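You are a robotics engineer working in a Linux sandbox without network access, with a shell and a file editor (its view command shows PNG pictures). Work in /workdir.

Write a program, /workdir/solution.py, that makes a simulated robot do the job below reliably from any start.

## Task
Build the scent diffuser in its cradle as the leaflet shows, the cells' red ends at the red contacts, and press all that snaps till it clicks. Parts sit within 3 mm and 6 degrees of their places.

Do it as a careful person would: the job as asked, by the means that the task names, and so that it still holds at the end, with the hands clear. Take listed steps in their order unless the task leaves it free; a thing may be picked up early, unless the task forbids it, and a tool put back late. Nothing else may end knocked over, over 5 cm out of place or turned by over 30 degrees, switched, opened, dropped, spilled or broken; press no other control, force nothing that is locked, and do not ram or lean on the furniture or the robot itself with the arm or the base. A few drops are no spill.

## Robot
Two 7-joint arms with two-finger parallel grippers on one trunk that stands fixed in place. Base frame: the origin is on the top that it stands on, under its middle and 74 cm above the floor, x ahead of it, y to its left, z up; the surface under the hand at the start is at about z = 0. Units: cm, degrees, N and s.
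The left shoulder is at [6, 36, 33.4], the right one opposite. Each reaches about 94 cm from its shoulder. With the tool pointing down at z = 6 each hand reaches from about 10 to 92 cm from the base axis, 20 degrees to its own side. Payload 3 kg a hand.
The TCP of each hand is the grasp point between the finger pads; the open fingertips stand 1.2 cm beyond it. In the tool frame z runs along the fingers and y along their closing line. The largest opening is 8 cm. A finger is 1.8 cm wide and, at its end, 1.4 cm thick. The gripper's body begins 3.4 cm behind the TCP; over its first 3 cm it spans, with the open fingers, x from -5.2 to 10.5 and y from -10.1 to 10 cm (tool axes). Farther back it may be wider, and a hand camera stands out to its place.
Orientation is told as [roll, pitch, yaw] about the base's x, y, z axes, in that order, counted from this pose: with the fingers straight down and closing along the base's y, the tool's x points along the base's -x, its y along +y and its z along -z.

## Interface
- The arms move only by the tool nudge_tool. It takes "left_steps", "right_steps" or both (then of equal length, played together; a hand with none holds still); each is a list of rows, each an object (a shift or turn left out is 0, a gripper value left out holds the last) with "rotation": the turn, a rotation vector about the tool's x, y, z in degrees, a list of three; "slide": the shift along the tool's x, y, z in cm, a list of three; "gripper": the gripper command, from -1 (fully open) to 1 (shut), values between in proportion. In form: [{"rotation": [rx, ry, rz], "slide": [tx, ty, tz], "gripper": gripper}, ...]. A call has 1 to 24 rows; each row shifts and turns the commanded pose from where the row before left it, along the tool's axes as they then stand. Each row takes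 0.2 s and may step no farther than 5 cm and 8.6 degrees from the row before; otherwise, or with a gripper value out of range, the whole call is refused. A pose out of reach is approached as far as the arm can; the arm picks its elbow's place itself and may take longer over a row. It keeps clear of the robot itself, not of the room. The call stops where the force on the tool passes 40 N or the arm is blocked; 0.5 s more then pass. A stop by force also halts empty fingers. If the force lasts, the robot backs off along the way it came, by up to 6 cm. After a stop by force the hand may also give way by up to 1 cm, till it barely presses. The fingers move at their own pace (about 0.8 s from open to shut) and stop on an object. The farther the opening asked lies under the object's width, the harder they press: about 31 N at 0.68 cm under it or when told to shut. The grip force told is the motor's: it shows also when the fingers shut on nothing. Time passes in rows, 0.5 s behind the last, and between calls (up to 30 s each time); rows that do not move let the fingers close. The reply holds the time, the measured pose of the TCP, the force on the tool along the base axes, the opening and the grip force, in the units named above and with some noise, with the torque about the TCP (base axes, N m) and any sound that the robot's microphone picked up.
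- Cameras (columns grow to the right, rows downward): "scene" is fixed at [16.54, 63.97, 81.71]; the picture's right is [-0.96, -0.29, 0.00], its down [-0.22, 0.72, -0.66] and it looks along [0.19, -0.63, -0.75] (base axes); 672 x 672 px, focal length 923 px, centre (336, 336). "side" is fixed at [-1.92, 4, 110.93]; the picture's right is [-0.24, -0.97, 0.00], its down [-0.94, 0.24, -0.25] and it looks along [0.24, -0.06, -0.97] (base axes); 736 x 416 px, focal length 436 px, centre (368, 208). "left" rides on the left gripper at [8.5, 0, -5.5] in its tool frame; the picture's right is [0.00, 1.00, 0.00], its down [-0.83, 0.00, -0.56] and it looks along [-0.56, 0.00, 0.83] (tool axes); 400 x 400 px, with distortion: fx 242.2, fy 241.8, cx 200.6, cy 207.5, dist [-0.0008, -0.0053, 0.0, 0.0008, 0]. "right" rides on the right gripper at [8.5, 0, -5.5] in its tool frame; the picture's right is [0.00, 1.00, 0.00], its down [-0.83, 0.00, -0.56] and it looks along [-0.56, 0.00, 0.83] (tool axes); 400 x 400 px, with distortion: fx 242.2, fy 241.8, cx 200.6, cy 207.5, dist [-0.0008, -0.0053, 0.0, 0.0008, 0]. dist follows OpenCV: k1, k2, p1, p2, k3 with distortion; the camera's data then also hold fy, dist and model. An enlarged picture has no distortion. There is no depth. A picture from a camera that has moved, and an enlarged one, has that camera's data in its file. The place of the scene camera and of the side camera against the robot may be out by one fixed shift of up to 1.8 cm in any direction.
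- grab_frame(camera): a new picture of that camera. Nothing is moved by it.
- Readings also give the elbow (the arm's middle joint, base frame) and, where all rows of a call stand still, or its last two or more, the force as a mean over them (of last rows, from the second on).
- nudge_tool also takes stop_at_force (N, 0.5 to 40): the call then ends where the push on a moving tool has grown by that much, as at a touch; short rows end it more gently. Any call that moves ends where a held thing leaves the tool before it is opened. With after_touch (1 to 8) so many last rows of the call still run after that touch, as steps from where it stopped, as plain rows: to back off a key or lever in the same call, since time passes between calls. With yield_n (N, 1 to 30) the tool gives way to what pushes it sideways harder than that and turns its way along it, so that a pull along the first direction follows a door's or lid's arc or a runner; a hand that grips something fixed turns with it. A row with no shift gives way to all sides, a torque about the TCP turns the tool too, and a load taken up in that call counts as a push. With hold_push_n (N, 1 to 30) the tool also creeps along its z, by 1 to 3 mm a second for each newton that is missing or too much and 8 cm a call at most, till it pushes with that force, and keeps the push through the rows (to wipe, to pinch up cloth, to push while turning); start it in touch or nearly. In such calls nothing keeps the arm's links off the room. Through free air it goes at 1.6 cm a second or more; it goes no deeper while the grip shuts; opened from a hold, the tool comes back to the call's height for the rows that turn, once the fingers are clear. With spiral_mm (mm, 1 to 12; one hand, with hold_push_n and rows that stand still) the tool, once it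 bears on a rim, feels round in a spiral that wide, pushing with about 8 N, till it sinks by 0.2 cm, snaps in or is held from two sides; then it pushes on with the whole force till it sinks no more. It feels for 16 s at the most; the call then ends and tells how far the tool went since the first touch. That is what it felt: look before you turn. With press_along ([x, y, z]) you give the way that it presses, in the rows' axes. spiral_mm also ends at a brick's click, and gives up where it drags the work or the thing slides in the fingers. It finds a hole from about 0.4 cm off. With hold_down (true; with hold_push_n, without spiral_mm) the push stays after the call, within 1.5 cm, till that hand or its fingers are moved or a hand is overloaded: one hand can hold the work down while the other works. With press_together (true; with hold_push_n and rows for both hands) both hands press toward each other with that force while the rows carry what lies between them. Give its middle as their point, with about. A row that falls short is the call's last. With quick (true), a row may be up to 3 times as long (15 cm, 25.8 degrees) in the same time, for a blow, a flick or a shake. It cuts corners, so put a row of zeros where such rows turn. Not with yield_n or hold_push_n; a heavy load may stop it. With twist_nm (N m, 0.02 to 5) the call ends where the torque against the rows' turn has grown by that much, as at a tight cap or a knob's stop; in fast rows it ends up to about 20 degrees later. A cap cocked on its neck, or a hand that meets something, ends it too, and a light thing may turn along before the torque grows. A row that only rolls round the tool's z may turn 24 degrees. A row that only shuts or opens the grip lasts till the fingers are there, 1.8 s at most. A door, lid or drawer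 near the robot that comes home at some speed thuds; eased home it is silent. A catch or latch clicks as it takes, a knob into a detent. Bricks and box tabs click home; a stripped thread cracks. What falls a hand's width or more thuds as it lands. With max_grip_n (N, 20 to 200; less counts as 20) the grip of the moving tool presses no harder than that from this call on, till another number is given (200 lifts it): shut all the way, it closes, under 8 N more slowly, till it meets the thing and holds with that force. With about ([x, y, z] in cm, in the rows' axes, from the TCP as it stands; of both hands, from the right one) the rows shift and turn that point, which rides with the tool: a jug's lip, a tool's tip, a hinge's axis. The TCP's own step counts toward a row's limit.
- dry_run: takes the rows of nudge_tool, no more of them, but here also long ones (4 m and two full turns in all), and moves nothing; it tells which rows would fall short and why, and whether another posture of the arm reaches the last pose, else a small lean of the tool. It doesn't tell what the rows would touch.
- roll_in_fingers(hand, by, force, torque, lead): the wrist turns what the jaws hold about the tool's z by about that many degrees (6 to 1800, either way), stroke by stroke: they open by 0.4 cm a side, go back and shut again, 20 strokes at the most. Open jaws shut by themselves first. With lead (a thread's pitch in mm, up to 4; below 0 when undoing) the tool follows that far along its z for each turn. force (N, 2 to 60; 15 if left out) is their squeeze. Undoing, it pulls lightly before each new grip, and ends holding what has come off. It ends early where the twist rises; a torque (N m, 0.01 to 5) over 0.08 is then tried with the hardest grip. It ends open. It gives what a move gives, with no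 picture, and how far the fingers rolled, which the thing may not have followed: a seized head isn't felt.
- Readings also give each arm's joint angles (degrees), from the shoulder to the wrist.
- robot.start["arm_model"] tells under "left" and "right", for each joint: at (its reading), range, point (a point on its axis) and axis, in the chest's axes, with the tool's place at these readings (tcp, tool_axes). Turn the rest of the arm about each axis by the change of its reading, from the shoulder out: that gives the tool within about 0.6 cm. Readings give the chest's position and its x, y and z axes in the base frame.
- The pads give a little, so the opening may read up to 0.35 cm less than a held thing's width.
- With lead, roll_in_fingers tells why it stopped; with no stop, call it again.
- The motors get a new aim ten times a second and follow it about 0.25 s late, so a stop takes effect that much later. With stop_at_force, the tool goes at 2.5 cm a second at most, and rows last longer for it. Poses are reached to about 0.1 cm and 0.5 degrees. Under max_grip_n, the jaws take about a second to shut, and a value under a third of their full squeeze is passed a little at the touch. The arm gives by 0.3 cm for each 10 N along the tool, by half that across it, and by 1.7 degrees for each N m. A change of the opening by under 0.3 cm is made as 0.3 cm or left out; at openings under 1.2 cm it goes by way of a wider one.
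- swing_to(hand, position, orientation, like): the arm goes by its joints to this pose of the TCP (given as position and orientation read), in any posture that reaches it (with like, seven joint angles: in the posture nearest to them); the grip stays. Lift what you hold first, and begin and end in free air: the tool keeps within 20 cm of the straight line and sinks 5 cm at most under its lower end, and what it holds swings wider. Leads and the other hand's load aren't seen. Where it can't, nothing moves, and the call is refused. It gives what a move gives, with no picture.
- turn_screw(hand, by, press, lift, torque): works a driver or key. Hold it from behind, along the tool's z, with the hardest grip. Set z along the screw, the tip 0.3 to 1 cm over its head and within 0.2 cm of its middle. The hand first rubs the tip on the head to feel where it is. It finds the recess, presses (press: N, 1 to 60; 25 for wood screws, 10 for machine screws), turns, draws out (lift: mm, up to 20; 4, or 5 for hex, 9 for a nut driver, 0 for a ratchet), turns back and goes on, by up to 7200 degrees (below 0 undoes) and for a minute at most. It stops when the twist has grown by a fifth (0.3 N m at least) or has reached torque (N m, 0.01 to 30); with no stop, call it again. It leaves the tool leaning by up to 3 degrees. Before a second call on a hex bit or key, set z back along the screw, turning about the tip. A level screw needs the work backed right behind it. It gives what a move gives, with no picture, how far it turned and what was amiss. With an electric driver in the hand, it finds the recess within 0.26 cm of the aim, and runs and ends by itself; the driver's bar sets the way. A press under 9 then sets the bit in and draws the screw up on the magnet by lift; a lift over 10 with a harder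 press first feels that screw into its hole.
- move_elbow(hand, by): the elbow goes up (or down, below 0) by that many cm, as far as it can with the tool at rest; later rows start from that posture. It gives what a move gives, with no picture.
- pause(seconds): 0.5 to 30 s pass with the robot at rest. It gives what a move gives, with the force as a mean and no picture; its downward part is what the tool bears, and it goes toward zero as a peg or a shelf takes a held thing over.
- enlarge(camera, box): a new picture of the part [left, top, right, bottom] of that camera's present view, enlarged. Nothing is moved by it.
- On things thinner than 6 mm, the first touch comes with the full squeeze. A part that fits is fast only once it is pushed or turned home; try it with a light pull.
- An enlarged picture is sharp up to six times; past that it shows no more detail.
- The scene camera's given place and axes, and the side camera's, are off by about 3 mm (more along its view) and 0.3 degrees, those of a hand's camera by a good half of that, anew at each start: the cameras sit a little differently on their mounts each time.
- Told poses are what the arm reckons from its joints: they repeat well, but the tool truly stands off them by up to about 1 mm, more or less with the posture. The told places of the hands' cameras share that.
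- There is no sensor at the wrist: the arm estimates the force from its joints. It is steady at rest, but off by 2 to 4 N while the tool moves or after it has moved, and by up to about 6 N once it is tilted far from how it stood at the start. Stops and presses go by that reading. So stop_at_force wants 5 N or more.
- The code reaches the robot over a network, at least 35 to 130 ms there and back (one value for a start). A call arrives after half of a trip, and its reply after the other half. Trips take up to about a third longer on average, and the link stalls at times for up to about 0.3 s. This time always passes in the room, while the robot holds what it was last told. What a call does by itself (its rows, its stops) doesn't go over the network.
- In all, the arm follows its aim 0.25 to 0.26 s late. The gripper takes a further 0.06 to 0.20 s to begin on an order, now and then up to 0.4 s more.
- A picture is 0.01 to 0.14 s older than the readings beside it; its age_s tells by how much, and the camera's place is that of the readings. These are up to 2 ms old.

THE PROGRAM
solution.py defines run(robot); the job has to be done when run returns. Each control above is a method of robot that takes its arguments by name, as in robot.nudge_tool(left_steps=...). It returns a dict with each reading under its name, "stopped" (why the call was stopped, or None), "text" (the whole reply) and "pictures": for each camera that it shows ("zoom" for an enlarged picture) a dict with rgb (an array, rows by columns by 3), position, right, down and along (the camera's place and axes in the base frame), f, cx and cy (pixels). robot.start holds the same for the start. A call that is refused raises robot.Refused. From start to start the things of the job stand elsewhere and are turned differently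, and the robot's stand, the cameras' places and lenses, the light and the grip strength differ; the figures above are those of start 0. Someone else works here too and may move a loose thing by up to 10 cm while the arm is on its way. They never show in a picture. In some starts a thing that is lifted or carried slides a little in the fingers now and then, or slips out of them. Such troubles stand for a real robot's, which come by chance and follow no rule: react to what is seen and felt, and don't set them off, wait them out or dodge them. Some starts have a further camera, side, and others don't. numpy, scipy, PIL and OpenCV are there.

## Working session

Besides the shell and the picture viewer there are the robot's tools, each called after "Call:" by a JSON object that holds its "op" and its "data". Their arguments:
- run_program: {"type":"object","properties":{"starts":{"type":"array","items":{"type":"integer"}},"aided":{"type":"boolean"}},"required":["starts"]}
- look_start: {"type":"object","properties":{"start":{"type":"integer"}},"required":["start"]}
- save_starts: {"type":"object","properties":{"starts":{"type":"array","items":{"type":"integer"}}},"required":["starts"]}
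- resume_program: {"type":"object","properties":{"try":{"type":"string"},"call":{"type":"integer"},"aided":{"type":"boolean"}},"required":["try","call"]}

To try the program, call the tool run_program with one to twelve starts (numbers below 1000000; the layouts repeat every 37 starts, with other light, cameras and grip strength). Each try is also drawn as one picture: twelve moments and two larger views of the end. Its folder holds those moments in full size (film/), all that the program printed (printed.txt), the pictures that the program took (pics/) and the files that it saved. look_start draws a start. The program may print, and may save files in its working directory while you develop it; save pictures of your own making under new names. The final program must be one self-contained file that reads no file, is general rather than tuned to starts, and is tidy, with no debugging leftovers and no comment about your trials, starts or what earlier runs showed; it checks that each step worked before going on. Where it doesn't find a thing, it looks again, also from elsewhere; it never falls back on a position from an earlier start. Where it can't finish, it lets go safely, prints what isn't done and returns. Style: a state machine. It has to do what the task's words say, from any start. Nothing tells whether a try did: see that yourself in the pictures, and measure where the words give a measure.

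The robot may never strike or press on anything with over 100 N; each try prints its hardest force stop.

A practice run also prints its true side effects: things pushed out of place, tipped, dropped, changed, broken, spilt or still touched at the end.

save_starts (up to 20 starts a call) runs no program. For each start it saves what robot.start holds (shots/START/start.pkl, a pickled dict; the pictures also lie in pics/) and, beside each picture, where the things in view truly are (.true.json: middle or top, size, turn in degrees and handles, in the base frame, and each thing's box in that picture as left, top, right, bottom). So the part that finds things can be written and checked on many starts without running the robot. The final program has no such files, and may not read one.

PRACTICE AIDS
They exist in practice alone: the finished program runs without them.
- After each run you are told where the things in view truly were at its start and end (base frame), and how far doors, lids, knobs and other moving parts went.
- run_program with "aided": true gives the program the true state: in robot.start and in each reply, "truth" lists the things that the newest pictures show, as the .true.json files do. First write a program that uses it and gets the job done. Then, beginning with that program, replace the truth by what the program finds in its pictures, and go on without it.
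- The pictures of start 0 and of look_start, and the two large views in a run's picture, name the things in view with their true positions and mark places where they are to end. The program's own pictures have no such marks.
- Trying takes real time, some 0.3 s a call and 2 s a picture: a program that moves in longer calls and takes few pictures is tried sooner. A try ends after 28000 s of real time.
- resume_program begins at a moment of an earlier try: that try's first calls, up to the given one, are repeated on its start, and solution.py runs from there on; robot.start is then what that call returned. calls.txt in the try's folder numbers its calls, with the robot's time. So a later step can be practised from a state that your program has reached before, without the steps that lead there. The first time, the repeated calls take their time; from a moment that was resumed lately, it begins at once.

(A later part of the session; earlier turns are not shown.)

Call:
{"op": "run_program", "data": {"starts": [82,83,85,88,96,97,103,106,107,108,109,110], "aided": true}}

```text
start 82: the program ran to its end; ended at 1360 s after 1441 calls; force stops 0; side effects: none; picture: runs/043_start82/film.png
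truly, at the start (base frame, cm): diffuser chassis middle [11.6, 19.5, 1.6], turned -5.0 degrees; small fan middle [56.3, 42.7, 0.5], turned 67.0 degrees; circuit board middle [18.5, 45.0, 1.4], turned -131.0 degrees; filter pad middle [17.5, 3.1, 0.5], turned -121.0 degrees; scented tube bundle middle [39.7, -20.4, 3.4], turned 89.0 degrees; fan retainer middle [29.7, 36.8, 0.5], turned 110.0 degrees; fan retainer middle [38.1, 55.7, 0.5], turned -4.0 degrees; battery cell middle [35.0, 26.1, 0.7], turned -66.0 degrees; battery cell middle [29.4, 33.0, 0.7], turned -173.0 degrees; diffuser cover middle [20.3, -10.6, 1.7], turned 154.0 degrees; battery hatch middle [43.0, 36.6, 0.8], turned 136.0 degrees; speed knob middle [41.6, 26.0, 0.8], turned 135.0 degrees; green key cap middle [24.3, 6.3, 0.6], turned 129.0 degrees; red key cap middle [41.1, 4.7, 0.6], turned 85.0 degrees; turret cup middle [42.5, 12.5, 1.7], turned 141.0 degrees; clear sleeve middle [49.1, -6.3, 2.8], turned -39.0 degrees
truly, at the end (base frame, cm): diffuser chassis middle [29.5, 14.0, 2.2], turned -90.0 degrees; small fan middle [29.6, 8.5, 2.6], turned 0.0 degrees; filter pad middle [29.5, 8.4, 4.9], turned -135.0 degrees; scented tube bundle middle [29.7, 8.5, 8.9], turned 126.0 degrees; fan retainer middle [27.9, 10.1, 3.6], turned 141.0 degrees; fan retainer middle [31.1, 6.9, 3.6], turned 100.0 degrees; battery cell middle [30.6, 19.6, 2.9], turned -90.0 degrees; battery cell middle [28.4, 19.6, 2.9], turned -90.0 degrees; diffuser cover middle [29.5, 14.0, 3.2], turned -90.0 degrees; battery hatch middle [29.5, 19.6, 4.8], turned 90.0 degrees; speed knob middle [30.3, 14.1, 5.3], turned 106.0 degrees; green key cap middle [28.3, 15.2, 5.1], turned -127.0 degrees; red key cap middle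 [28.2, 13.0, 5.1], turned 39.0 degrees; turret cup middle [29.6, 8.5, 6.1], turned 54.0 degrees; clear sleeve middle [29.6, 8.5, 9.7], turned 61.0 degrees; vent cap middle [29.6, 8.5, 13.5], turned -90.0 degrees
The diffuser is built.

start 83: the program ran to its end; ended at 1580 s after 1580 calls; force stops 0; side effects: none; picture: runs/043_start83/film.png
truly, at the start (base frame, cm): diffuser chassis middle [13.4, 21.0, 1.6], turned -165.0 degrees; small fan middle [12.3, -4.7, 0.5], turned -112.0 degrees; circuit board middle [27.3, 14.5, 1.4], turned -25.0 degrees; filter pad middle [41.1, -4.3, 0.5], turned 72.0 degrees; scented tube bundle middle [39.2, -36.4, 3.4], turned 88.0 degrees; fan retainer middle [49.2, -15.8, 0.5], turned 93.0 degrees; fan retainer middle [36.1, -1.2, 0.5], turned 47.0 degrees; battery cell middle [37.7, 6.9, 0.7], turned 180.0 degrees; battery cell middle [47.2, -1.6, 0.7], turned -72.0 degrees; diffuser cover middle [29.3, -27.4, 1.7], turned -176.0 degrees; battery hatch middle [47.9, 14.3, 0.8], turned -170.0 degrees; speed knob middle [21.5, -5.9, 0.8], turned -15.0 degrees; green key cap middle [58.7, -40.2, 0.6], turned 117.0 degrees; red key cap middle [23.5, -35.5, 0.6], turned -113.0 degrees; turret cup middle [32.4, -51.1, 1.7], turned -108.0 degrees; clear sleeve middle [49.5, -31.0, 2.8], turned 164.0 degrees
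truly, at the end (base frame, cm): diffuser chassis middle [29.5, -6.0, 2.2], turned -90.0 degrees; small fan middle [29.5, -11.5, 2.6], turned 0.0 degrees; circuit board middle [29.5, -6.0, 4.0], turned -90.0 degrees; filter pad middle [29.5, -11.5, 4.9], turned 80.0 degrees; scented tube bundle middle [29.5, -11.5, 8.9], turned 126.0 degrees; battery cell middle [28.4, -0.4, 2.9], turned -91.0 degrees; battery cell middle [30.6, -0.4, 2.9], turned -90.0 degrees; diffuser cover middle [29.5, -6.0, 3.2], turned -90.0 degrees; battery hatch middle [29.5, -0.4, 4.8], turned 90.0 degrees; speed knob middle [30.3, -6.0, 5.3], turned 165.0 degrees; green key cap middle [28.2, -4.9, 5.1], turned -153.0 degrees; red key cap middle [28.2, -7.1, 5.1], turned -98.0 degrees; turret cup middle [29.5, -11.5, 6.1], turned -162.0 degrees; clear sleeve middle [29.5, -11.5, 9.7], turned -101.0 degrees; vent cap middle [29.5, -11.5, 13.5], turned 54.0 degrees; wedge cap middle [33.4, 63.2, 1.0], turned -70.0 degrees
The diffuser is built.

start 85: the program ran to its end; ended at 1109 s after 1218 calls; force stops 0; side effects: none; picture: runs/043_start85/film.png
truly, at the start (base frame, cm): diffuser chassis middle [25.3, 27.8, 1.6], turned -162.0 degrees; small fan middle [17.8, -4.3, 0.5], turned -31.0 degrees; circuit board middle [46.7, 25.8, 1.4], turned -91.0 degrees; filter pad middle [38.6, 5.3, 0.5], turned 161.0 degrees; scented tube bundle middle [41.0, -29.0, 3.4], turned 106.0 degrees; fan retainer middle [35.2, 10.5, 0.5], turned 45.0 degrees; fan retainer middle [37.3, 20.8, 0.5], turned -125.0 degrees; battery cell middle [40.4, -6.2, 0.7], turned -36.0 degrees; battery cell middle [45.9, -0.6, 0.7], turned -32.0 degrees; diffuser cover middle [12.8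, -21.2, 1.7], turned -25.0 degrees; battery hatch middle [51.9, 18.5, 0.8], turned -56.0 degrees; speed knob middle [37.2, 14.8, 0.8], turned 128.0 degrees; green key cap middle [39.6, -1.2, 0.6], turned 166.0 degrees; red key cap middle [23.6, -4.7, 0.6], turned -47.0 degrees; turret cup middle [29.5, -31.7, 1.7], turned 165.0 degrees; clear sleeve middle [47.4, -18.2, 2.8], turned -2.0 degrees
truly, at the end (base frame, cm): diffuser chassis middle [29.5, -6.0, 2.2], turned -90.0 degrees; circuit board middle [29.5, -6.0, 4.0], turned -90.0 degrees; filter pad middle [29.4, -11.5, 4.9], turned -102.0 degrees; scented tube bundle middle [29.4, -11.5, 8.9], turned -18.0 degrees; battery cell middle [28.4, -0.4, 2.9], turned -90.0 degrees; battery cell middle [30.6, -0.4, 2.9], turned -90.0 degrees; diffuser cover middle [29.5, -6.0, 3.2], turned -90.0 degrees; battery hatch middle [29.5, -0.4, 4.8], turned -90.0 degrees; speed knob middle [30.3, -6.0, 5.3], turned 112.0 degrees; turret cup middle [29.5, -11.5, 6.1], turned 54.0 degrees; clear sleeve middle [29.5, -11.5, 9.7], turned -122.0 degrees; vent cap middle [29.5, -11.5, 13.5], turned 54.0 degrees
The diffuser is built.

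start 88: the program ran to its end; ended at 1318 s after 1316 calls; force stops 1, the hardest at 40 N; side effects: none; picture: runs/043_start88/film.png
truly, at the start (base frame, cm): diffuser chassis middle [18.6, 20.3, 1.6], turned -75.0 degrees; small fan middle [43.6, -20.5, 0.5], turned 100.0 degrees; circuit board middle [50.4, -1.0, 1.4], turned 29.0 degrees; filter pad middle [58.0, -38.4, 0.5], turned -151.0 degrees; scented tube bundle middle [40.0, -38.6, 3.4], turned 90.0 degrees; fan retainer middle [44.8, 1.2, 0.5], turned 61.0 degrees; fan retainer middle [35.9, 29.2, 0.5], turned -88.0 degrees; battery cell middle [39.8, 1.7, 0.7], turned -74.0 degrees; battery cell middle [49.1, 15.7, 0.7], turned -177.0 degrees; diffuser cover middle [32.5, -28.5, 1.7], turned -95.0 degrees; battery hatch middle [36.8, 15.6, 0.8], turned 6.0 degrees; speed knob middle [30.3, 17.5, 0.8], turned 104.0 degrees; green key cap middle [38.9, -32.7, 0.6], turned -141.0 degrees; red key cap middle [22.7, -0.6, 0.6], turned -171.0 degrees; turret cup middle [19.7, -30.7, 1.7], turned -172.0 degrees; clear sleeve middle [51.5, -29.3, 2.8], turned 166.0 degrees
truly, at the end (base frame, cm): diffuser chassis middle [29.5, -6.0, 2.2], turned -90.0 degrees; small fan middle [29.6, -11.5, 2.6], turned 90.0 degrees; circuit board middle [29.6, -6.0, 4.0], turned -90.0 degrees; filter pad middle [29.6, -11.4, 4.9], turned -85.0 degrees; scented tube bundle middle [29.6, -11.5, 8.9], turned 125.0 degrees; battery cell middle [30.6, -0.4, 2.9], turned -90.0 degrees; battery cell middle [28.4, -0.4, 2.9], turned -90.0 degrees; diffuser cover middle [29.5, -6.0, 3.2], turned -90.0 degrees; battery hatch middle [29.6, -0.4, 4.8], turned -90.0 degrees; speed knob middle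 [30.4, -6.0, 5.3], turned -91.0 degrees; green key cap middle [28.3, -4.9, 5.1], turned -156.0 degrees; red key cap middle [28.3, -7.1, 5.1], turned 83.0 degrees; turret cup middle [29.5, -11.5, 6.1], turned -90.0 degrees; clear sleeve middle [29.5, -11.5, 9.7], turned -133.0 degrees; vent cap middle [29.5, -11.5, 13.5], turned -18.0 degrees
The diffuser is built.

start 96: the program ran to its end; ended at 1399 s after 1396 calls; force stops 0; side effects: none; picture: runs/043_start96/film.png
truly, at the start (base frame, cm): diffuser chassis middle [9.4, 14.2, 1.6], turned -115.0 degrees; small fan middle [51.1, 5.5, 0.5], turned 91.0 degrees; circuit board middle [46.8, 31.2, 1.4], turned -96.0 degrees; filter pad middle [43.6, -22.1, 0.5], turned 5.0 degrees; scented tube bundle middle [30.1, -33.5, 3.4], turned 63.0 degrees; fan retainer middle [48.5, 25.1, 0.5], turned -161.0 degrees; fan retainer middle [35.9, -8.6, 0.5], turned 56.0 degrees; battery cell middle [33.7, 19.5, 0.7], turned -23.0 degrees; battery cell middle [41.9, 13.8, 0.7], turned -12.0 degrees; diffuser cover middle [15.3, -11.4, 1.7], turned -159.0 degrees; battery hatch middle [36.8, 35.7, 0.8], turned 67.0 degrees; speed knob middle [20.2, 12.5, 0.8], turned -21.0 degrees; green key cap middle [44.8, 6.1, 0.6], turned -160.0 degrees; red key cap middle [24.0, 18.8, 0.6], turned 114.0 degrees; turret cup middle [21.7, 0.5, 1.7], turned -21.0 degrees; clear sleeve middle [43.6, -11.5, 2.8], turned -101.0 degrees
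truly, at the end (base frame, cm): diffuser chassis middle [29.5, 4.0, 2.2], turned -90.0 degrees; small fan middle [29.4, -1.4, 2.6], turned -180.0 degrees; circuit board middle [29.5, 4.0, 4.0], turned -90.0 degrees; filter pad middle [29.4, -1.4, 4.9], turned 70.0 degrees; scented tube bundle middle [29.3, -1.5, 8.9], turned 53.0 degrees; fan retainer middle [27.9, 0.1, 3.6], turned 79.0 degrees; battery cell middle [28.4, 9.6, 2.9], turned -90.0 degrees; battery cell middle [30.6, 9.6, 2.9], turned -90.0 degrees; diffuser cover middle [29.5, 4.0, 3.2], turned -90.0 degrees; battery hatch middle [29.5, 9.6, 4.8], turned 90.0 degrees; speed knob middle [30.3, 4.0, 5.3], turned 130.0 degrees; green key cap middle [28.1, 5.1, 5.1], turned -145.0 degrees; red key cap middle [28.2, 2.9, 5.1], turned 98.0 degrees; turret cup middle [29.5, -1.5, 6.1], turned 54.0 degrees; clear sleeve middle [29.5, -1.5, 9.7], turned 79.0 degrees; vent cap middle [29.5, -1.5, 13.5], turned -90.0 degrees
The diffuser is built.

start 97: the program ran to its end; ended at 1952 s after 1951 calls; force stops 0; side effects: none; picture: runs/043_start97/film.png
truly, at the start (base frame, cm): diffuser chassis middle [23.7, 28.0, 1.6], turned 86.0 degrees; small fan middle [38.7, 12.3, 0.5], turned 143.0 degrees; circuit board middle [41.1, 24.7, 1.4], turned -120.0 degrees; filter pad middle [50.0, -16.3, 0.5], turned 148.0 degrees; scented tube bundle middle [36.8, -25.8, 3.4], turned 100.0 degrees; fan retainer middle [37.6, 7.1, 0.5], turned -92.0 degrees; fan retainer middle [15.7, 12.2, 0.5], turned 14.0 degrees; battery cell middle [33.8, 27.5, 0.7], turned -42.0 degrees; battery cell middle [49.0, 19.2, 1.0], turned -170.0 degrees; diffuser cover middle [18.9, -15.0, 1.7],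 turned -24.0 degrees; battery hatch middle [52.2, 34.3, 0.8], turned 27.0 degrees; speed knob middle [54.5, 10.6, 0.8], turned -165.0 degrees; green key cap middle [20.4, 4.0, 0.6], turned 33.0 degrees; red key cap middle [55.5, 6.6, 0.6], turned -78.0 degrees; turret cup middle [34.3, -16.7, 1.7], turned 110.0 degrees; clear sleeve middle [29.2, -43.9, 2.8], turned 169.0 degrees
truly, at the end (base frame, cm): diffuser chassis middle [29.5, 4.0, 2.2], turned -90.0 degrees; small fan middle [29.6, -1.4, 2.6], turned 180.0 degrees; circuit board middle [29.6, 4.1, 4.0], turned -90.0 degrees; filter pad middle [29.6, -1.5, 4.9], turned 124.0 degrees; scented tube bundle middle [29.6, -1.4, 8.9], turned -162.0 degrees; battery cell middle [30.7, 9.6, 2.9], turned -90.0 degrees; battery cell middle [28.4, 9.6, 2.9], turned -90.0 degrees; diffuser cover middle [29.5, 4.0, 3.2], turned -90.0 degrees; battery hatch middle [29.5, 9.6, 4.8], turned 90.0 degrees; speed knob middle [30.4, 4.1, 5.3], turned 15.0 degrees; green key cap middle [28.3, 5.2, 5.1], turned -41.0 degrees; red key cap middle [28.3, 3.0, 5.1], turned 177.0 degrees; turret cup middle [29.6, -1.5, 6.1], turned 126.0 degrees; clear sleeve middle [29.6, -1.5, 9.7], turned 120.0 degrees; vent cap middle [29.6, -1.5, 13.5], turned 127.0 degrees; wedge cap middle [33.4, 73.2, 1.0], turned -70.0 degrees
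The diffuser is built.

start 103: the program ran to its end; ended at 1442 s after 1526 calls; force stops 0; side effects: none; picture: runs/043_start103/film.png
truly, at the start (base frame, cm): diffuser chassis middle [30.6, 37.8, 1.6], turned -99.0 degrees; small fan middle [43.4, 2.1, 0.5], turned -9.0 degrees; circuit board middle [15.1, 24.6, 1.4], turned -72.0 degrees; filter pad middle [15.9, 14.8, 0.5], turned 4.0 degrees; scented tube bundle middle [40.6, -20.9, 3.4], turned 114.0 degrees; fan retainer middle [21.0, 12.8, 0.5], turned 168.0 degrees; fan retainer middle [23.7, 43.4, 0.5], turned 17.0 degrees; battery cell middle [38.6, 9.0, 0.7], turned 122.0 degrees; battery cell middle [41.8, 17.4, 0.7], turned 86.0 degrees; diffuser cover middle [22.4, -13.0, 1.7], turned 3.0 degrees; battery hatch middle [40.3, 57.7, 0.8], turned -66.0 degrees; speed knob middle [44.7, 34.0, 0.8], turned -161.0 degrees; green key cap middle [45.4, 11.0, 0.6], turned 46.0 degrees; red key cap middle [38.6, 23.0, 0.6], turned 130.0 degrees; turret cup middle [17.4, -3.0, 1.7], turned -68.0 degrees; clear sleeve middle [55.4, -19.4, 2.8], turned -137.0 degrees
truly, at the end (base frame, cm): diffuser chassis middle [29.5, 14.1, 2.2], turned -90.0 degrees; small fan middle [29.6, 8.6, 2.6], turned 90.0 degrees; circuit board middle [29.5, 14.0, 4.0], turned -89.0 degrees; filter pad middle [29.5, 8.6, 4.9], turned 159.0 degrees; scented tube bundle middle [29.5, 8.7, 8.9], turned -90.0 degrees; fan retainer middle [27.9, 10.2, 3.6], turned -61.0 degrees; battery cell middle [30.6, 19.7, 2.9], turned -90.0 degrees; battery cell middle [28.4, 19.7, 2.9], turned -90.0 degrees; diffuser cover middle [29.5, 14.1, 3.2], turned -90.0 degrees; battery hatch middle [29.5, 19.7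, 4.8], turned -90.0 degrees; speed knob middle [30.3, 14.1, 5.3], turned -85.0 degrees; green key cap middle [28.2, 15.1, 5.1], turned 61.0 degrees; red key cap middle [28.3, 12.9, 5.1], turned 25.0 degrees; turret cup middle [29.5, 8.6, 6.1], turned -162.0 degrees; clear sleeve middle [29.5, 8.6, 9.7], turned -86.0 degrees; vent cap middle [29.5, 8.6, 13.5], turned 126.0 degrees
The diffuser is built.

start 106: the program ran to its end; ended at 1724 s after 1737 calls; force stops 0; side effects: none; picture: runs/043_start106/film.png
truly, at the start (base frame, cm): diffuser chassis middle [28.4, 30.7, 1.6], turned -165.0 degrees; small fan middle [63.6, 36.1, 0.5], turned -93.0 degrees; circuit board middle [40.4, 46.5, 1.4], turned -41.0 degrees; filter pad middle [13.6, 8.1, 0.5], turned 104.0 degrees; scented tube bundle middle [41.4, -19.3, 3.4], turned 67.0 degrees; fan retainer middle [24.7, 40.0, 0.5], turned -17.0 degrees; fan retainer middle [57.0, 39.4, 0.5], turned -18.0 degrees; battery cell middle [40.5, 30.1, 0.7], turned -102.0 degrees; battery cell middle [50.0, 33.7, 0.7], turned -1.0 degrees; diffuser cover middle [14.9, -16.9, 1.7], turned 179.0 degrees; battery hatch middle [50.9, 38.8, 0.8], turned -93.0 degrees; speed knob middle [39.6, 14.0, 0.8], turned -133.0 degrees; green key cap middle [25.4, 1.5, 0.6], turned -73.0 degrees; red key cap middle [50.6, -10.3, 0.6], turned 54.0 degrees; turret cup middle [47.1, 20.3, 1.7], turned -39.0 degrees; clear sleeve middle [53.2, -25.0, 2.8], turned 149.0 degrees
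truly, at the end (base frame, cm): diffuser chassis middle [29.5, 14.0, 2.2], turned -90.0 degrees; small fan middle [29.5, 8.5, 2.6], turned -90.0 degrees; circuit board middle [29.6, 14.0, 4.0], turned -90.0 degrees; scented tube bundle middle [29.5, 8.6, 8.9], turned 54.0 degrees; fan retainer middle [27.9, 10.1, 3.6], turned -78.0 degrees; fan retainer middle [31.1, 6.9, 3.6], turned -169.0 degrees; battery cell middle [30.6, 19.6, 2.9], turned -90.0 degrees; battery cell middle [28.4, 19.6, 2.9], turned -90.0 degrees; diffuser cover middle [29.5, 14.0, 3.2], turned -90.0 degrees; battery hatch middle [29.5, 19.6, 4.8], turned -90.0 degrees; speed knob middle [30.4, 14.1, 5.3], turned -117.0 degrees; green key cap middle [28.2, 15.1, 5.1], turned -27.0 degrees; red key cap middle [28.3, 12.9, 5.1], turned 114.0 degrees; turret cup middle [29.5, 8.5, 6.1], turned -90.0 degrees; clear sleeve middle [29.5, 8.5, 9.7], turned -16.0 degrees; vent cap middle [29.5, 8.5, 13.5], turned -18.0 degrees
The diffuser is built.

start 107: the program ran to its end; ended at 2057 s after 2026 calls; force stops 0; side effects: none; picture: runs/043_start107/film.png
truly, at the start (base frame, cm): diffuser chassis middle [23.7, 31.1, 1.6], turned -101.0 degrees; small fan middle [39.6, -1.6, 0.5], turned 137.0 degrees; circuit board middle [35.5, 31.7, 1.4], turned 107.0 degrees; filter pad middle [11.8, -14.2, 0.5], turned -142.0 degrees; scented tube bundle middle [44.1, -38.7, 3.4], turned 96.0 degrees; fan retainer middle [20.5, 5.3, 0.5], turned 101.0 degrees; fan retainer middle [43.0, 3.6, 0.5], turned -112.0 degrees; battery cell middle [29.5, 17.2, 0.7], turned 14.0 degrees; battery cell middle [52.8, 12.8, 0.7], turned -61.0 degrees; diffuser cover middle [35.8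, -29.3, 1.7], turned -13.0 degrees; battery hatch middle [28.9, 10.7, 0.8], turned 22.0 degrees; speed knob middle [52.3, 19.4, 0.8], turned 6.0 degrees; green key cap middle [17.5, -2.1, 0.6], turned -144.0 degrees; red key cap middle [22.2, -30.6, 0.6], turned 118.0 degrees; turret cup middle [57.4, -38.2, 1.7], turned -9.0 degrees; clear sleeve middle [49.9, -2.3, 2.8], turned -165.0 degrees
truly, at the end (base frame, cm): diffuser chassis middle [29.5, -6.0, 2.2], turned -90.0 degrees; small fan middle [29.6, -11.6, 2.6], turned 180.0 degrees; circuit board middle [29.6, -6.1, 4.0], turned -89.0 degrees; filter pad middle [11.9, -15.2, 1.9], turned -90.0 degrees; scented tube bundle middle [44.1, -38.7, 3.4], turned 96.0 degrees; battery cell middle [30.7, -0.4, 2.9], turned -90.0 degrees; battery cell middle [28.4, -0.4, 2.9], turned -90.0 degrees; diffuser cover middle [29.5, -6.0, 3.2], turned -90.0 degrees; battery hatch middle [29.5, -0.5, 4.8], turned -90.0 degrees; speed knob middle [30.4, -6.1, 5.3], turned -84.0 degrees; green key cap middle [28.2, -5.0, 5.1], turned -68.0 degrees; red key cap middle [28.3, -7.2, 5.1], turned 104.0 degrees; turret cup middle [57.4, -38.2, 1.7], turned -9.0 degrees; clear sleeve middle [49.9, -2.3, 2.8], turned -165.0 degrees; vent cap middle [49.9, -15.7, 1.0], turned -80.0 degrees
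Not done: filter pad, turret cup, tube bundle, clear sleeve, vent cap

start 108: the program ran to its end; ended at 1218 s after 1257 calls; force stops 0; side effects: none; picture: runs/043_start108/film.png
truly, at the start (base frame, cm): diffuser chassis middle [19.7, 29.7, 1.6], turned 68.0 degrees; small fan middle [46.5, 2.4, 0.5], turned 108.0 degrees; circuit board middle [41.7, 48.9, 1.4], turned 77.0 degrees; filter pad middle [19.5, 1.8, 0.5], turned -35.0 degrees; scented tube bundle middle [38.2, -31.6, 3.4], turned 71.0 degrees; fan retainer middle [18.3, 7.6, 0.5], turned -114.0 degrees; fan retainer middle [37.3, 30.8, 0.5], turned 103.0 degrees; battery cell middle [43.5, 18.8, 0.7], turned -51.0 degrees; battery cell middle [42.4, 25.6, 0.7], turned 171.0 degrees; diffuser cover middle [15.9, -15.4, 1.7], turned -34.0 degrees; battery hatch middle [35.3, 19.5, 0.8], turned -70.0 degrees; speed knob middle [57.5, 28.5, 0.8], turned 88.0 degrees; green key cap middle [20.4, 12.0, 0.6], turned 9.0 degrees; red key cap middle [33.3, 30.5, 0.6], turned 69.0 degrees; turret cup middle [38.5, 6.6, 1.7], turned -133.0 degrees; clear sleeve middle [40.7, -21.7, 2.8], turned 24.0 degrees
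truly, at the end (base frame, cm): diffuser chassis middle [29.5, 4.1, 2.2], turned -90.0 degrees; small fan middle [29.4, -1.4, 2.6], turned 90.0 degrees; circuit board middle [29.5, 4.1, 4.0], turned -90.0 degrees; filter pad middle [29.4, -1.4, 4.9], turned -52.0 degrees; scented tube bundle middle [29.3, -1.4, 8.9], turned -18.0 degrees; battery cell middle [28.3, 9.7, 2.9], turned -90.0 degrees; battery cell middle [30.5, 9.7, 2.9], turned -90.0 degrees; diffuser cover middle [29.5, 4.1, 3.2], turned -90.0 degrees; battery hatch middle [29.5, 9.7, 4.8], turned -90.0 degrees; speed knob middle [30.3, 4.1, 5.3], turned -48.0 degrees; green key cap middle [28.2, 5.2, 5.1], turned 99.0 degrees; red key cap middle [28.2, 3.0, 5.1], turned -66.0 degrees; turret cup middle [29.4, -1.4, 6.1], turned -91.0 degrees; clear sleeve middle [29.4, -1.4, 9.7], turned -76.0 degrees; vent cap middle [29.4, -1.4, 13.5], turned 54.0 degrees
The diffuser is built.

start 109: the program ran to its end; ended at 1369 s after 1461 calls; force stops 0; side effects: none; picture: runs/043_start109/film.png
truly, at the start (base frame, cm): diffuser chassis middle [24.4, 31.3, 1.6], turned -72.0 degrees; small fan middle [44.2, 29.2, 0.5], turned 19.0 degrees; circuit board middle [51.4, 25.8, 1.4], turned 85.0 degrees; filter pad middle [22.5, 8.9, 0.5], turned 157.0 degrees; scented tube bundle middle [44.3, -30.1, 3.4], turned 84.0 degrees; fan retainer middle [45.8, -6.8, 0.5], turned -171.0 degrees; fan retainer middle [36.4, 31.8, 0.5], turned 43.0 degrees; battery cell middle [33.7, 25.7, 0.7], turned 38.0 degrees; battery cell middle [45.7, 9.8, 0.7], turned -84.0 degrees; diffuser cover middle [21.1, -20.2, 1.7], turned 112.0 degrees; battery hatch middle [53.5, 39.8, 0.8],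 turned -16.0 degrees; speed knob middle [43.7, 1.7, 0.8], turned 4.0 degrees; green key cap middle [37.8, -4.9, 0.6], turned 97.0 degrees; red key cap middle [39.5, 1.6, 0.6], turned 26.0 degrees; turret cup middle [35.6, -11.6, 1.7], turned 156.0 degrees; clear sleeve middle [21.5, -3.2, 2.8], turned -22.0 degrees
truly, at the end (base frame, cm): diffuser chassis middle [29.5, 4.0, 2.2], turned -90.0 degrees; small fan middle [29.4, -1.5, 2.6], turned -180.0 degrees; circuit board middle [29.4, 4.0, 4.0], turned -90.0 degrees; filter pad middle [29.5, -1.5, 4.9], turned 53.0 degrees; scented tube bundle middle [29.5, -1.4, 8.9], turned -162.0 degrees; fan retainer middle [31.1, -3.1, 3.6], turned -142.0 degrees; fan retainer middle [27.9, 0.1, 3.6], turned 117.0 degrees; battery cell middle [28.4, 9.6, 2.9], turned -90.0 degrees; battery cell middle [30.6, 9.6, 2.9], turned -90.0 degrees; diffuser cover middle [29.5, 4.0, 3.2], turned -90.0 degrees; battery hatch middle [29.4, 9.6, 4.8], turned -90.0 degrees; speed knob middle [30.2, 4.0, 5.3], turned -130.0 degrees; green key cap middle [28.1, 5.1, 5.1], turned 82.0 degrees; red key cap middle [28.1, 2.9, 5.1], turned 86.0 degrees; turret cup middle [29.5, -1.5, 6.1], turned -162.0 degrees; clear sleeve middle [29.5, -1.5, 9.7], turned -159.0 degrees
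The diffuser is built.

start 110: the program ran to its end; ended at 1213 s after 1008 calls; force stops 0; side effects: none; picture: runs/043_start110/film.png
truly, at the start (base frame, cm): diffuser chassis middle [23.8, -7.7, 1.6], turned -6.0 degrees; small fan middle [48.6, -26.6, 0.5], turned 57.0 degrees; circuit board middle [20.5, -25.6, 1.4], turned -157.0 degrees; filter pad middle [41.7, -17.2, 0.5], turned 136.0 degrees; scented tube bundle middle [40.0, -53.5, 3.4], turned 74.0 degrees; fan retainer middle [31.7, 4.5, 0.5], turned -66.0 degrees; fan retainer middle [37.3, -29.0, 0.5], turned -120.0 degrees; battery cell middle [36.9, -3.8, 0.7], turned 132.0 degrees; battery cell middle [43.5, 11.6, 0.7], turned -179.0 degrees; diffuser cover middle [15.0, -59.4, 1.7], turned -24.0 degrees; battery hatch middle [49.9, 0.1, 0.8], turned 54.0 degrees; speed knob middle [27.0, 3.7, 0.8], turned -75.0 degrees; green key cap middle [24.2, -38.8, 0.6], turned 172.0 degrees; red key cap middle [58.6, -46.9, 0.6], turned 107.0 degrees; turret cup middle [43.4, -38.7, 1.7], turned 42.0 degrees; clear sleeve middle [47.9, -63.8, 2.8], turned 0.0 degrees
truly, at the end (base frame, cm): diffuser chassis middle [29.6, -26.0, 2.2], turned -90.0 degrees; small fan middle [29.6, -31.5, 2.6], turned 1.0 degrees; circuit board middle [29.6, -26.0, 4.0], turned -90.0 degrees; filter pad middle [41.7, -17.2, 0.5], turned 136.0 degrees; scented tube bundle middle [40.0, -53.5, 3.4], turned 74.0 degrees; battery cell middle [28.5, -20.4, 2.9], turned -90.0 degrees; battery cell middle [30.7, -20.4, 2.9], turned -90.0 degrees; diffuser cover middle [29.6, -26.0, 3.2], turned -90.0 degrees; battery hatch middle [29.6, -20.4, 4.8], turned -90.0 degrees; speed knob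 middle [27.0, 3.7, 0.8], turned -75.0 degrees; green key cap middle [24.2, -38.8, 0.6], turned 172.0 degrees; red key cap middle [28.3, -27.1, 5.1], turned -133.0 degrees; turret cup middle [43.4, -38.7, 1.7], turned 42.0 degrees; clear sleeve middle [47.9, -63.8, 2.8], turned 0.0 degrees; vent cap middle [33.9, -42.2, 1.0], turned -82.0 degrees
Not done: green key cap, speed knob, filter pad, turret cup, tube bundle, clear sleeve, vent cap
```

```bash
cd /workdir && python dev/dig.py 043
```

```text
##### /workdir/runs/043_start103
1fan ~ moved #118 approach fan [43.4 2.1 0.5] y-9.0 t0 -> [48.2 -1.8 0.5] y6.0 t0
1fan !! approach: the fan is not where it was call 122 t 124 [43.42,1.9,5.14] w8.01 | 021_fan_approach_at s0.03 s0.03 n293
1fan ~ moved #123 recover fan [48.2 -1.8 0.5] y6.0 t0 -> [49. -2.5 0.5] y7.0 t0
4boar ~ slid #431 t422.8 (held 18.7s) insert [-0.34 -0.02 0.08] -> [-0.41 0.01 0.32] [29.5 14. 4. ] y-90.0 t0 w2.02 tcp[29.92 14.01 4.3 ]
15slee TRIAL [-0.02] [37.36 30.18 2.8 ] y-30 t180
15slee TRIAL [-0.02, 0.14] [40.78 26.91 2.8 ] y-5 t0
16cap END todo 0 call 1526 t 1442 real 1985
##### /workdir/runs/043_start106
3reta !! approach: no way to the place call 236 t 251 [22.05,-70.42,44.07] w7.99 | meet the other arm; short by 8.2 cm and 0.0 degrees; another
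15slee !! approach: the clear sleeve is not where it was call 1033 t 1012 [52.92,-28.35,9.74] w7.99 | 298_sleeve_approach_at s0. s0.21 n489
15slee ~ moved #1093 grasp clear sleeve [ 51.2 -30.3 2.8] y170.0 t90 -> [ 50.4 -31.5 2.8] y-17.0 t90
15slee ~ moved #1094 grasp clear sleeve [ 50.4 -31.5 2.8] y-17.0 t90 -> [ 47.4 -40.3 2.8] y-47.0 t90
15slee !! grasp: the fingers didn't get round the part call 1100 t 1078 [50.27,-35.32,9.51] w7.99
15slee !! approach: the clear sleeve is not where it was call 1112 t 1092 [51.49,-28.14,9.67] w7.99 | 300_sleeve_approach_at s0. s0.06 n480
15slee TRIAL [0.01] [45.19 30.21 2.8 ] y87 t180
15slee ~ slid #1317 t1303.8 (held 6.5s) set_down [ 1.67 -0.03 1.57] -> [10.65 -0.39 5.04] [ 47.1 -36.4 2.8] y-45.0 t90 w4.49 tcp[ 51.81 -31.95 12.65]
15slee !! set_down: the hand was stopped on its way call 1317 t 1304 [51.81,-31.95,12.65] w4.49
15slee TRIAL [0.099] [44.79 23.31 2.8 ] y44 t0
15slee !! set_down: the hand was stopped on its way call 1472 t 1463 [49.78,-9.83,9.65] w0.0
15slee TRIAL [0.12] [44.79 23.41 2.8 ] y44 t0
16cap END todo 0 call 1737 t 1723 real 2187
##### /workdir/runs/043_start107
0chas ~ slid #127 t150.7 (held 6.7s) carry [-0.42 -0.05 -0.1 ] -> [-0.38 -0.04 0.44] [34.9 -0.1 5.2] y-90.0 t1 w5.7 tcp[34.94 0.28 5.64]
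1fan ~ moved #164 approach fan [39.6 -1.6 0.5] y137.0 t0 -> [38.7 -7.6 0.5] y131.0 t0
1fan !! approach: the fan is not where it was call 168 t 176 [39.62,-1.58,5.15] w8.0 | 032_fan_approach_at s0.02 s0.02 n293
1fan ~ moved #169 recover fan [38.7 -7.6 0.5] y131.0 t0 -> [ 38.2 -10.8 0.5] y126.0 t0
12pad # 905 row 2 (left hand): the arm was blocked (arm near the robot's body) F[-0.3 0.2 0.7] w8.0
12pad !! approach: the hand was stopped on its way call 905 t 859 [11.99,-13.27,8.81] w8.0
12pad ~ moved #976 grasp filter pad [ 11.8 -14.2 0.5] y-142.0 t0 -> [ 11.9 -15.2 2. ] y-90.0 t90
12pad !! grasp: the fingers didn't get the part call 980 t 942 [11.89,-14.23,5.8] w7.95
12pad !! approach: the filter pad is not where it was call 1040 t 1007 [11.55,-14.11,5.08] w7.95 | 244_pad_approach_at s0.04 s0.04 n220
12pad !! approach: the filter pad is not where it was call 1152 t 1132 [11.28,-15.08,5.12] w7.95 | 245_pad_approach_at s0.08 s0.08 n255
12pad !! plan: no way to take the part call 1258 t 1224 None
12pad !! plan: no way to take the part call 1354 t 1328 None
   ...
12pad !! plan: this step has taken too many tries call 2026 t 2057 None
12pad END todo 5 call 2026 t 2057 real 3083
##### /workdir/runs/043_start108
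0chas ~ moved #68 grasp chassis [19.7 29.7 1.6] y68.0 t0 -> [18.3 31. 1.6] y85.0 t1
0chas ~ slid #75 t100.1 (held 5.4s) set_down [ 5.22 -0.01 3.08] -> [5.05 0.08 3.34] [18.4 31. 15.7] y85.0 t2 w5.75 tcp[17.74 24.99 16.05]
15slee TRIAL [0.1] [41. 26.67 2.8 ] y-31 t0
16cap END todo 0 call 1257 t 1218 real 1717
##### /workdir/runs/043_start109
0chas ~ moved #69 grasp chassis [24.4 31.3 1.6] y-72.0 t0 -> [24.2 31.8 1.6] y-60.0 t0
15slee !! approach: no way to the place call 962 t 892 [22.05,-70.28,44.08] w7.98 | meet the robot's body; short by 27.0 cm and 0.0 degrees
15slee ~ moved #977 grasp clear sleeve [21.5 -3.2 2.8] y-22.0 t90 -> [21.9 -3.4 2.7] y-24.0 t90
15slee TRIAL [0.02] [ 2.76 16.13 2.8 ] y38 t180
15slee TRIAL [0.02, 0.07] [44.66 29.71 2.8 ] y-104 t0
16cap END todo 0 call 1461 t 1369 real 1944
##### /workdir/runs/043_start110
4boar !! grasp: the fingers didn't get round the part call 285 t 276 [20.43,-25.52,9.67] w7.98 | 076_board_approach_at s0.6 s0.67 n563
4boar ~ moved #302 grasp circuit board [ 20.5 -25.6 1.4] y-157.0 t0 -> [ 21. -25.6 1.4] y-176.0 t0
10cap !! approach: no way to the place call 758 t 724 [22.13,70.32,44.16] w8.02 | meet the other arm; short by 5.1 cm and 0.0 degrees; another
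10cap !! approach: no way to the place call 765 t 735 [22.12,70.31,44.16] w8.02 | meet the other arm; short by 9.0 cm and 0.0 degrees
   ...
10cap !! approach: the green key cap is not where it was call 801 t 800 [23.85,-42.66,5.28] w7.98 | 207_cap_approach_at s0.27 s0.27 n126
10cap !! approach: no way to the place call 858 t 858 [22.08,70.46,43.99] w8.02 | meet the other arm; short by 9.5 cm and 0.0 degrees; another
10cap !! approach: no way to the place call 865 t 870 [22.08,70.46,43.99] w8.02 | meet the other arm; short by 5.1 cm and 1.0 degrees; another
   ...
10cap END todo 7 call 1008 t 1212 real 1997
##### /workdir/runs/043_start82
3reta !! approach: no way to the place call 302 t 309 [22.12,-70.39,43.97] w8.01 | meet the other arm; short by 6.3 cm and 0.0 degrees; another
3reta !! approach: no way to the place call 309 t 312 [22.12,-70.39,43.97] w8.01 | meet the other arm; short by 5.5 cm and 0.0 degrees; another
   ...
7cove ~ moved #659 approach cover [ 20.3 -10.6 1.7] y154.0 t0 -> [18. -4.8 1.7] y152.0 t0
7cove !! approach: the cover is not where it was call 664 t 632 [20.37,-10.63,7.55] w7.98 | 153_cover_approach_at s0.0 s0.09 n674
15slee TRIAL [0.15] [16.81 15.88 2.8 ] y170 t0
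16cap END todo 0 call 1441 t 1360 real 1933
##### /workdir/runs/043_start83
0chas ~ slid #126 t157.0 (held 3.5s) carry [-0.44 0.01 -0.03] -> [-0.38 -0.06 4.12] [48.9 30. 1.6] y21.0 t0 w5.8 tcp[48.52 29.95 5.72]
0chas ~ slid #127 t157.6 (held 4.1s) carry [-0.38 -0.06 4.12] -> [-0.56 0.49 4.17] [48.9 30. 1.6] y21.0 t0 w0.75 tcp[48.51 29.38 5.77]
0chas !! carry: the hand was stopped on its way call 127 t 158 [48.51,29.38,5.77] w0.75
6cell ~ moved #548 approach cell [37.7 6.9 0.7] y180.0 t0 -> [38.1 12.3 0.7] y-76.0 t113
6cell ~ moved #549 approach cell [38.1 12.3 0.7] y-76.0 t113 -> [39. 13. 0.7] y-73.0 t27
6cell ~ moved #550 approach cell [39. 13. 0.7] y-73.0 t27 -> [39.9 13.4 0.7] y-73.0 t53
6cell ~ moved #551 approach cell [39.9 13.4 0.7] y-73.0 t53 -> [40.9 14.6 0.7] y-73.0 t129
6cell ~ moved #552 approach cell [40.9 14.6 0.7] y-73.0 t129 -> [41.9 16.3 0.7] y-73.0 t158
6cell !! approach: the cell is not where it was call 552 t 560 [37.67,6.94,5.64] w8.0 | 130_cell_approach_at s0.01 s0.01 n186
9cap !! approach: no way to the place call 810 t 805 [22.12,70.45,44.06] w8.0 | meet the other arm; short by 7.5 cm and 0.0 degrees; another
9cap !! approach: no way to the place call 817 t 810 [22.12,70.45,44.06] w8.0 | meet the other arm; short by 5.0 cm and 0.0 degrees; another
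15slee TRIAL [0.01] [37.71 26.44 2.8 ] y-31 t180
15slee TRIAL [0.01, 0.1] [41.22 30.03 2.8 ] y-46 t0
16cap END todo 0 call 1580 t 1580 real 2126
##### /workdir/runs/043_start85
6cell ~ slid #429 t394.9 (held 2.4s) carry [ 0.12 -0.01 0.81] -> [0.11 0.01 1.07] [40.4 -6.2 4.8] y-35.0 t0 w1.36 tcp[40.48 -6.27 5.87]
7cove ~ moved #490 grasp cover [ 12.8 -21.2 1.7] y-25.0 t0 -> [ 12.4 -22.1 1.7] y-14.0 t0
15slee TRIAL [0.12] [ 2.93 16.03 2.8 ] y8 t0
16cap END todo 0 call 1218 t 1109 real 1613
##### /workdir/runs/043_start88
0chas # 105 row 8 (right hand): the force on the tool passed its limit at 40 N (the readings are from after the stop) F[-0.2 -0.8 -0.4] w5.69 off[-0.03 -0.01 0.11]
1fan ~ moved #117 approach fan [ 43.6 -20.5 0.5] y100.0 t0 -> [ 42.6 -14.4 0.5] y92.0 t0
1fan ~ moved #120 approach fan [ 42.6 -14.4 0.5] y92.0 t0 -> [ 42.5 -13.9 0.5] y92.0 t0
1fan !! approach: the fan is not where it was call 121 t 127 [43.76,-20.61,5.2] w8.0 | 021_fan_approach_at s0.09 s0.09 n296
15slee TRIAL [0.1] [ 5.93 16.08 2.8 ] y10 t0
15slee ~ slid #1229 t1223.0 (held 35.9s) insert [ 0.11 -0.03 2.55] -> [0.26 0.02 2. ] [ 29.6 -11.5 9.8] y-133.0 t0 w5.5 tcp[ 29.49 -11.74 11.8 ]
16cap END todo 0 call 1316 t 1318 real 1912
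##### /workdir/runs/043_start96
15slee TRIAL [0.01] [ 9.51 16.12 2.8 ] y10 t180
15slee TRIAL [0.01, 0.12] [19.92 12.74 2.8 ] y135 t0
16cap END todo 0 call 1396 t 1398 real 1888
##### /workdir/runs/043_start97
0chas !! carry: it found no way there; nothing moved call 89 t 125 [22.05,-70.51,43.65] w5.75 | 008_chassis_carry_held s0. s0.67 n948
14bund ~ slid #913 t869.0 (held 4.8s) carry [-0.07 -0.03 2.94] -> [-3.94 -1.62 11.12] [ 30.2 -15.5 2. ] y65.0 t90 w0.16 tcp[ 33.63 -12.99 13.13]
14bund !! carry: the hand was stopped on its way call 913 t 869 [33.63,-12.99,13.13] w0.16
14bund ~ slid #1078 t1052.0 (held 2.9s) carry [-0.01 -0.02 2.88] -> [-2.14 -1.16 6.68] [ 44. -20.9 3.4] y49.0 t142 w3.35 tcp[ 41.98 -19.5 10.07]
14bund ~ slid #1079 t1052.6 (held 3.5s) carry [-2.14 -1.16 6.68] -> [-4.47 -2.37 8.09] [ 46.2 -22.2 2. ] y52.0 t90 w0.0 tcp[ 41.95 -19.41 10.07]
14bund !! carry: the hand was stopped on its way call 1079 t 1053 [41.95,-19.41,10.07] w0.0
15slee ~ slid #1265 t1244.0 (held 9.5s) set_down [1.53 0.04 1.48] -> [8.2 0.67 5.4 ] [ 50. -40.7 3.4] y-142.0 t180 w2.59 tcp[ 53.28 -38.7 12.46]
15slee !! set_down: the hand was stopped on its way call 1265 t 1244 [53.28,-38.7,12.46] w2.59
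15slee TRIAL [-0.03] [44.72 20.29 2.8 ] y-52 t180
15slee ~ slid #1469 t1461.2 (held 7.6s) set_down [ 1.63 -0.08 1.54] -> [11.77 -1.99 2.27] [ 54.2 -43.9 2.8] y-12.0 t90 w3.38 tcp[ 56.01 -36.98 12.62]
15slee !! set_down: the hand was stopped on its way call 1469 t 1461 [56.01,-36.98,12.62] w3.38
15slee TRIAL [-0.01] [44.65 26.29 2.8 ] y105 t180
15slee TRIAL [-0.01, 0.12] [41.05 26.3 2.8 ] y-165 t0
16cap END todo 0 call 1951 t 1952 real 2430
```

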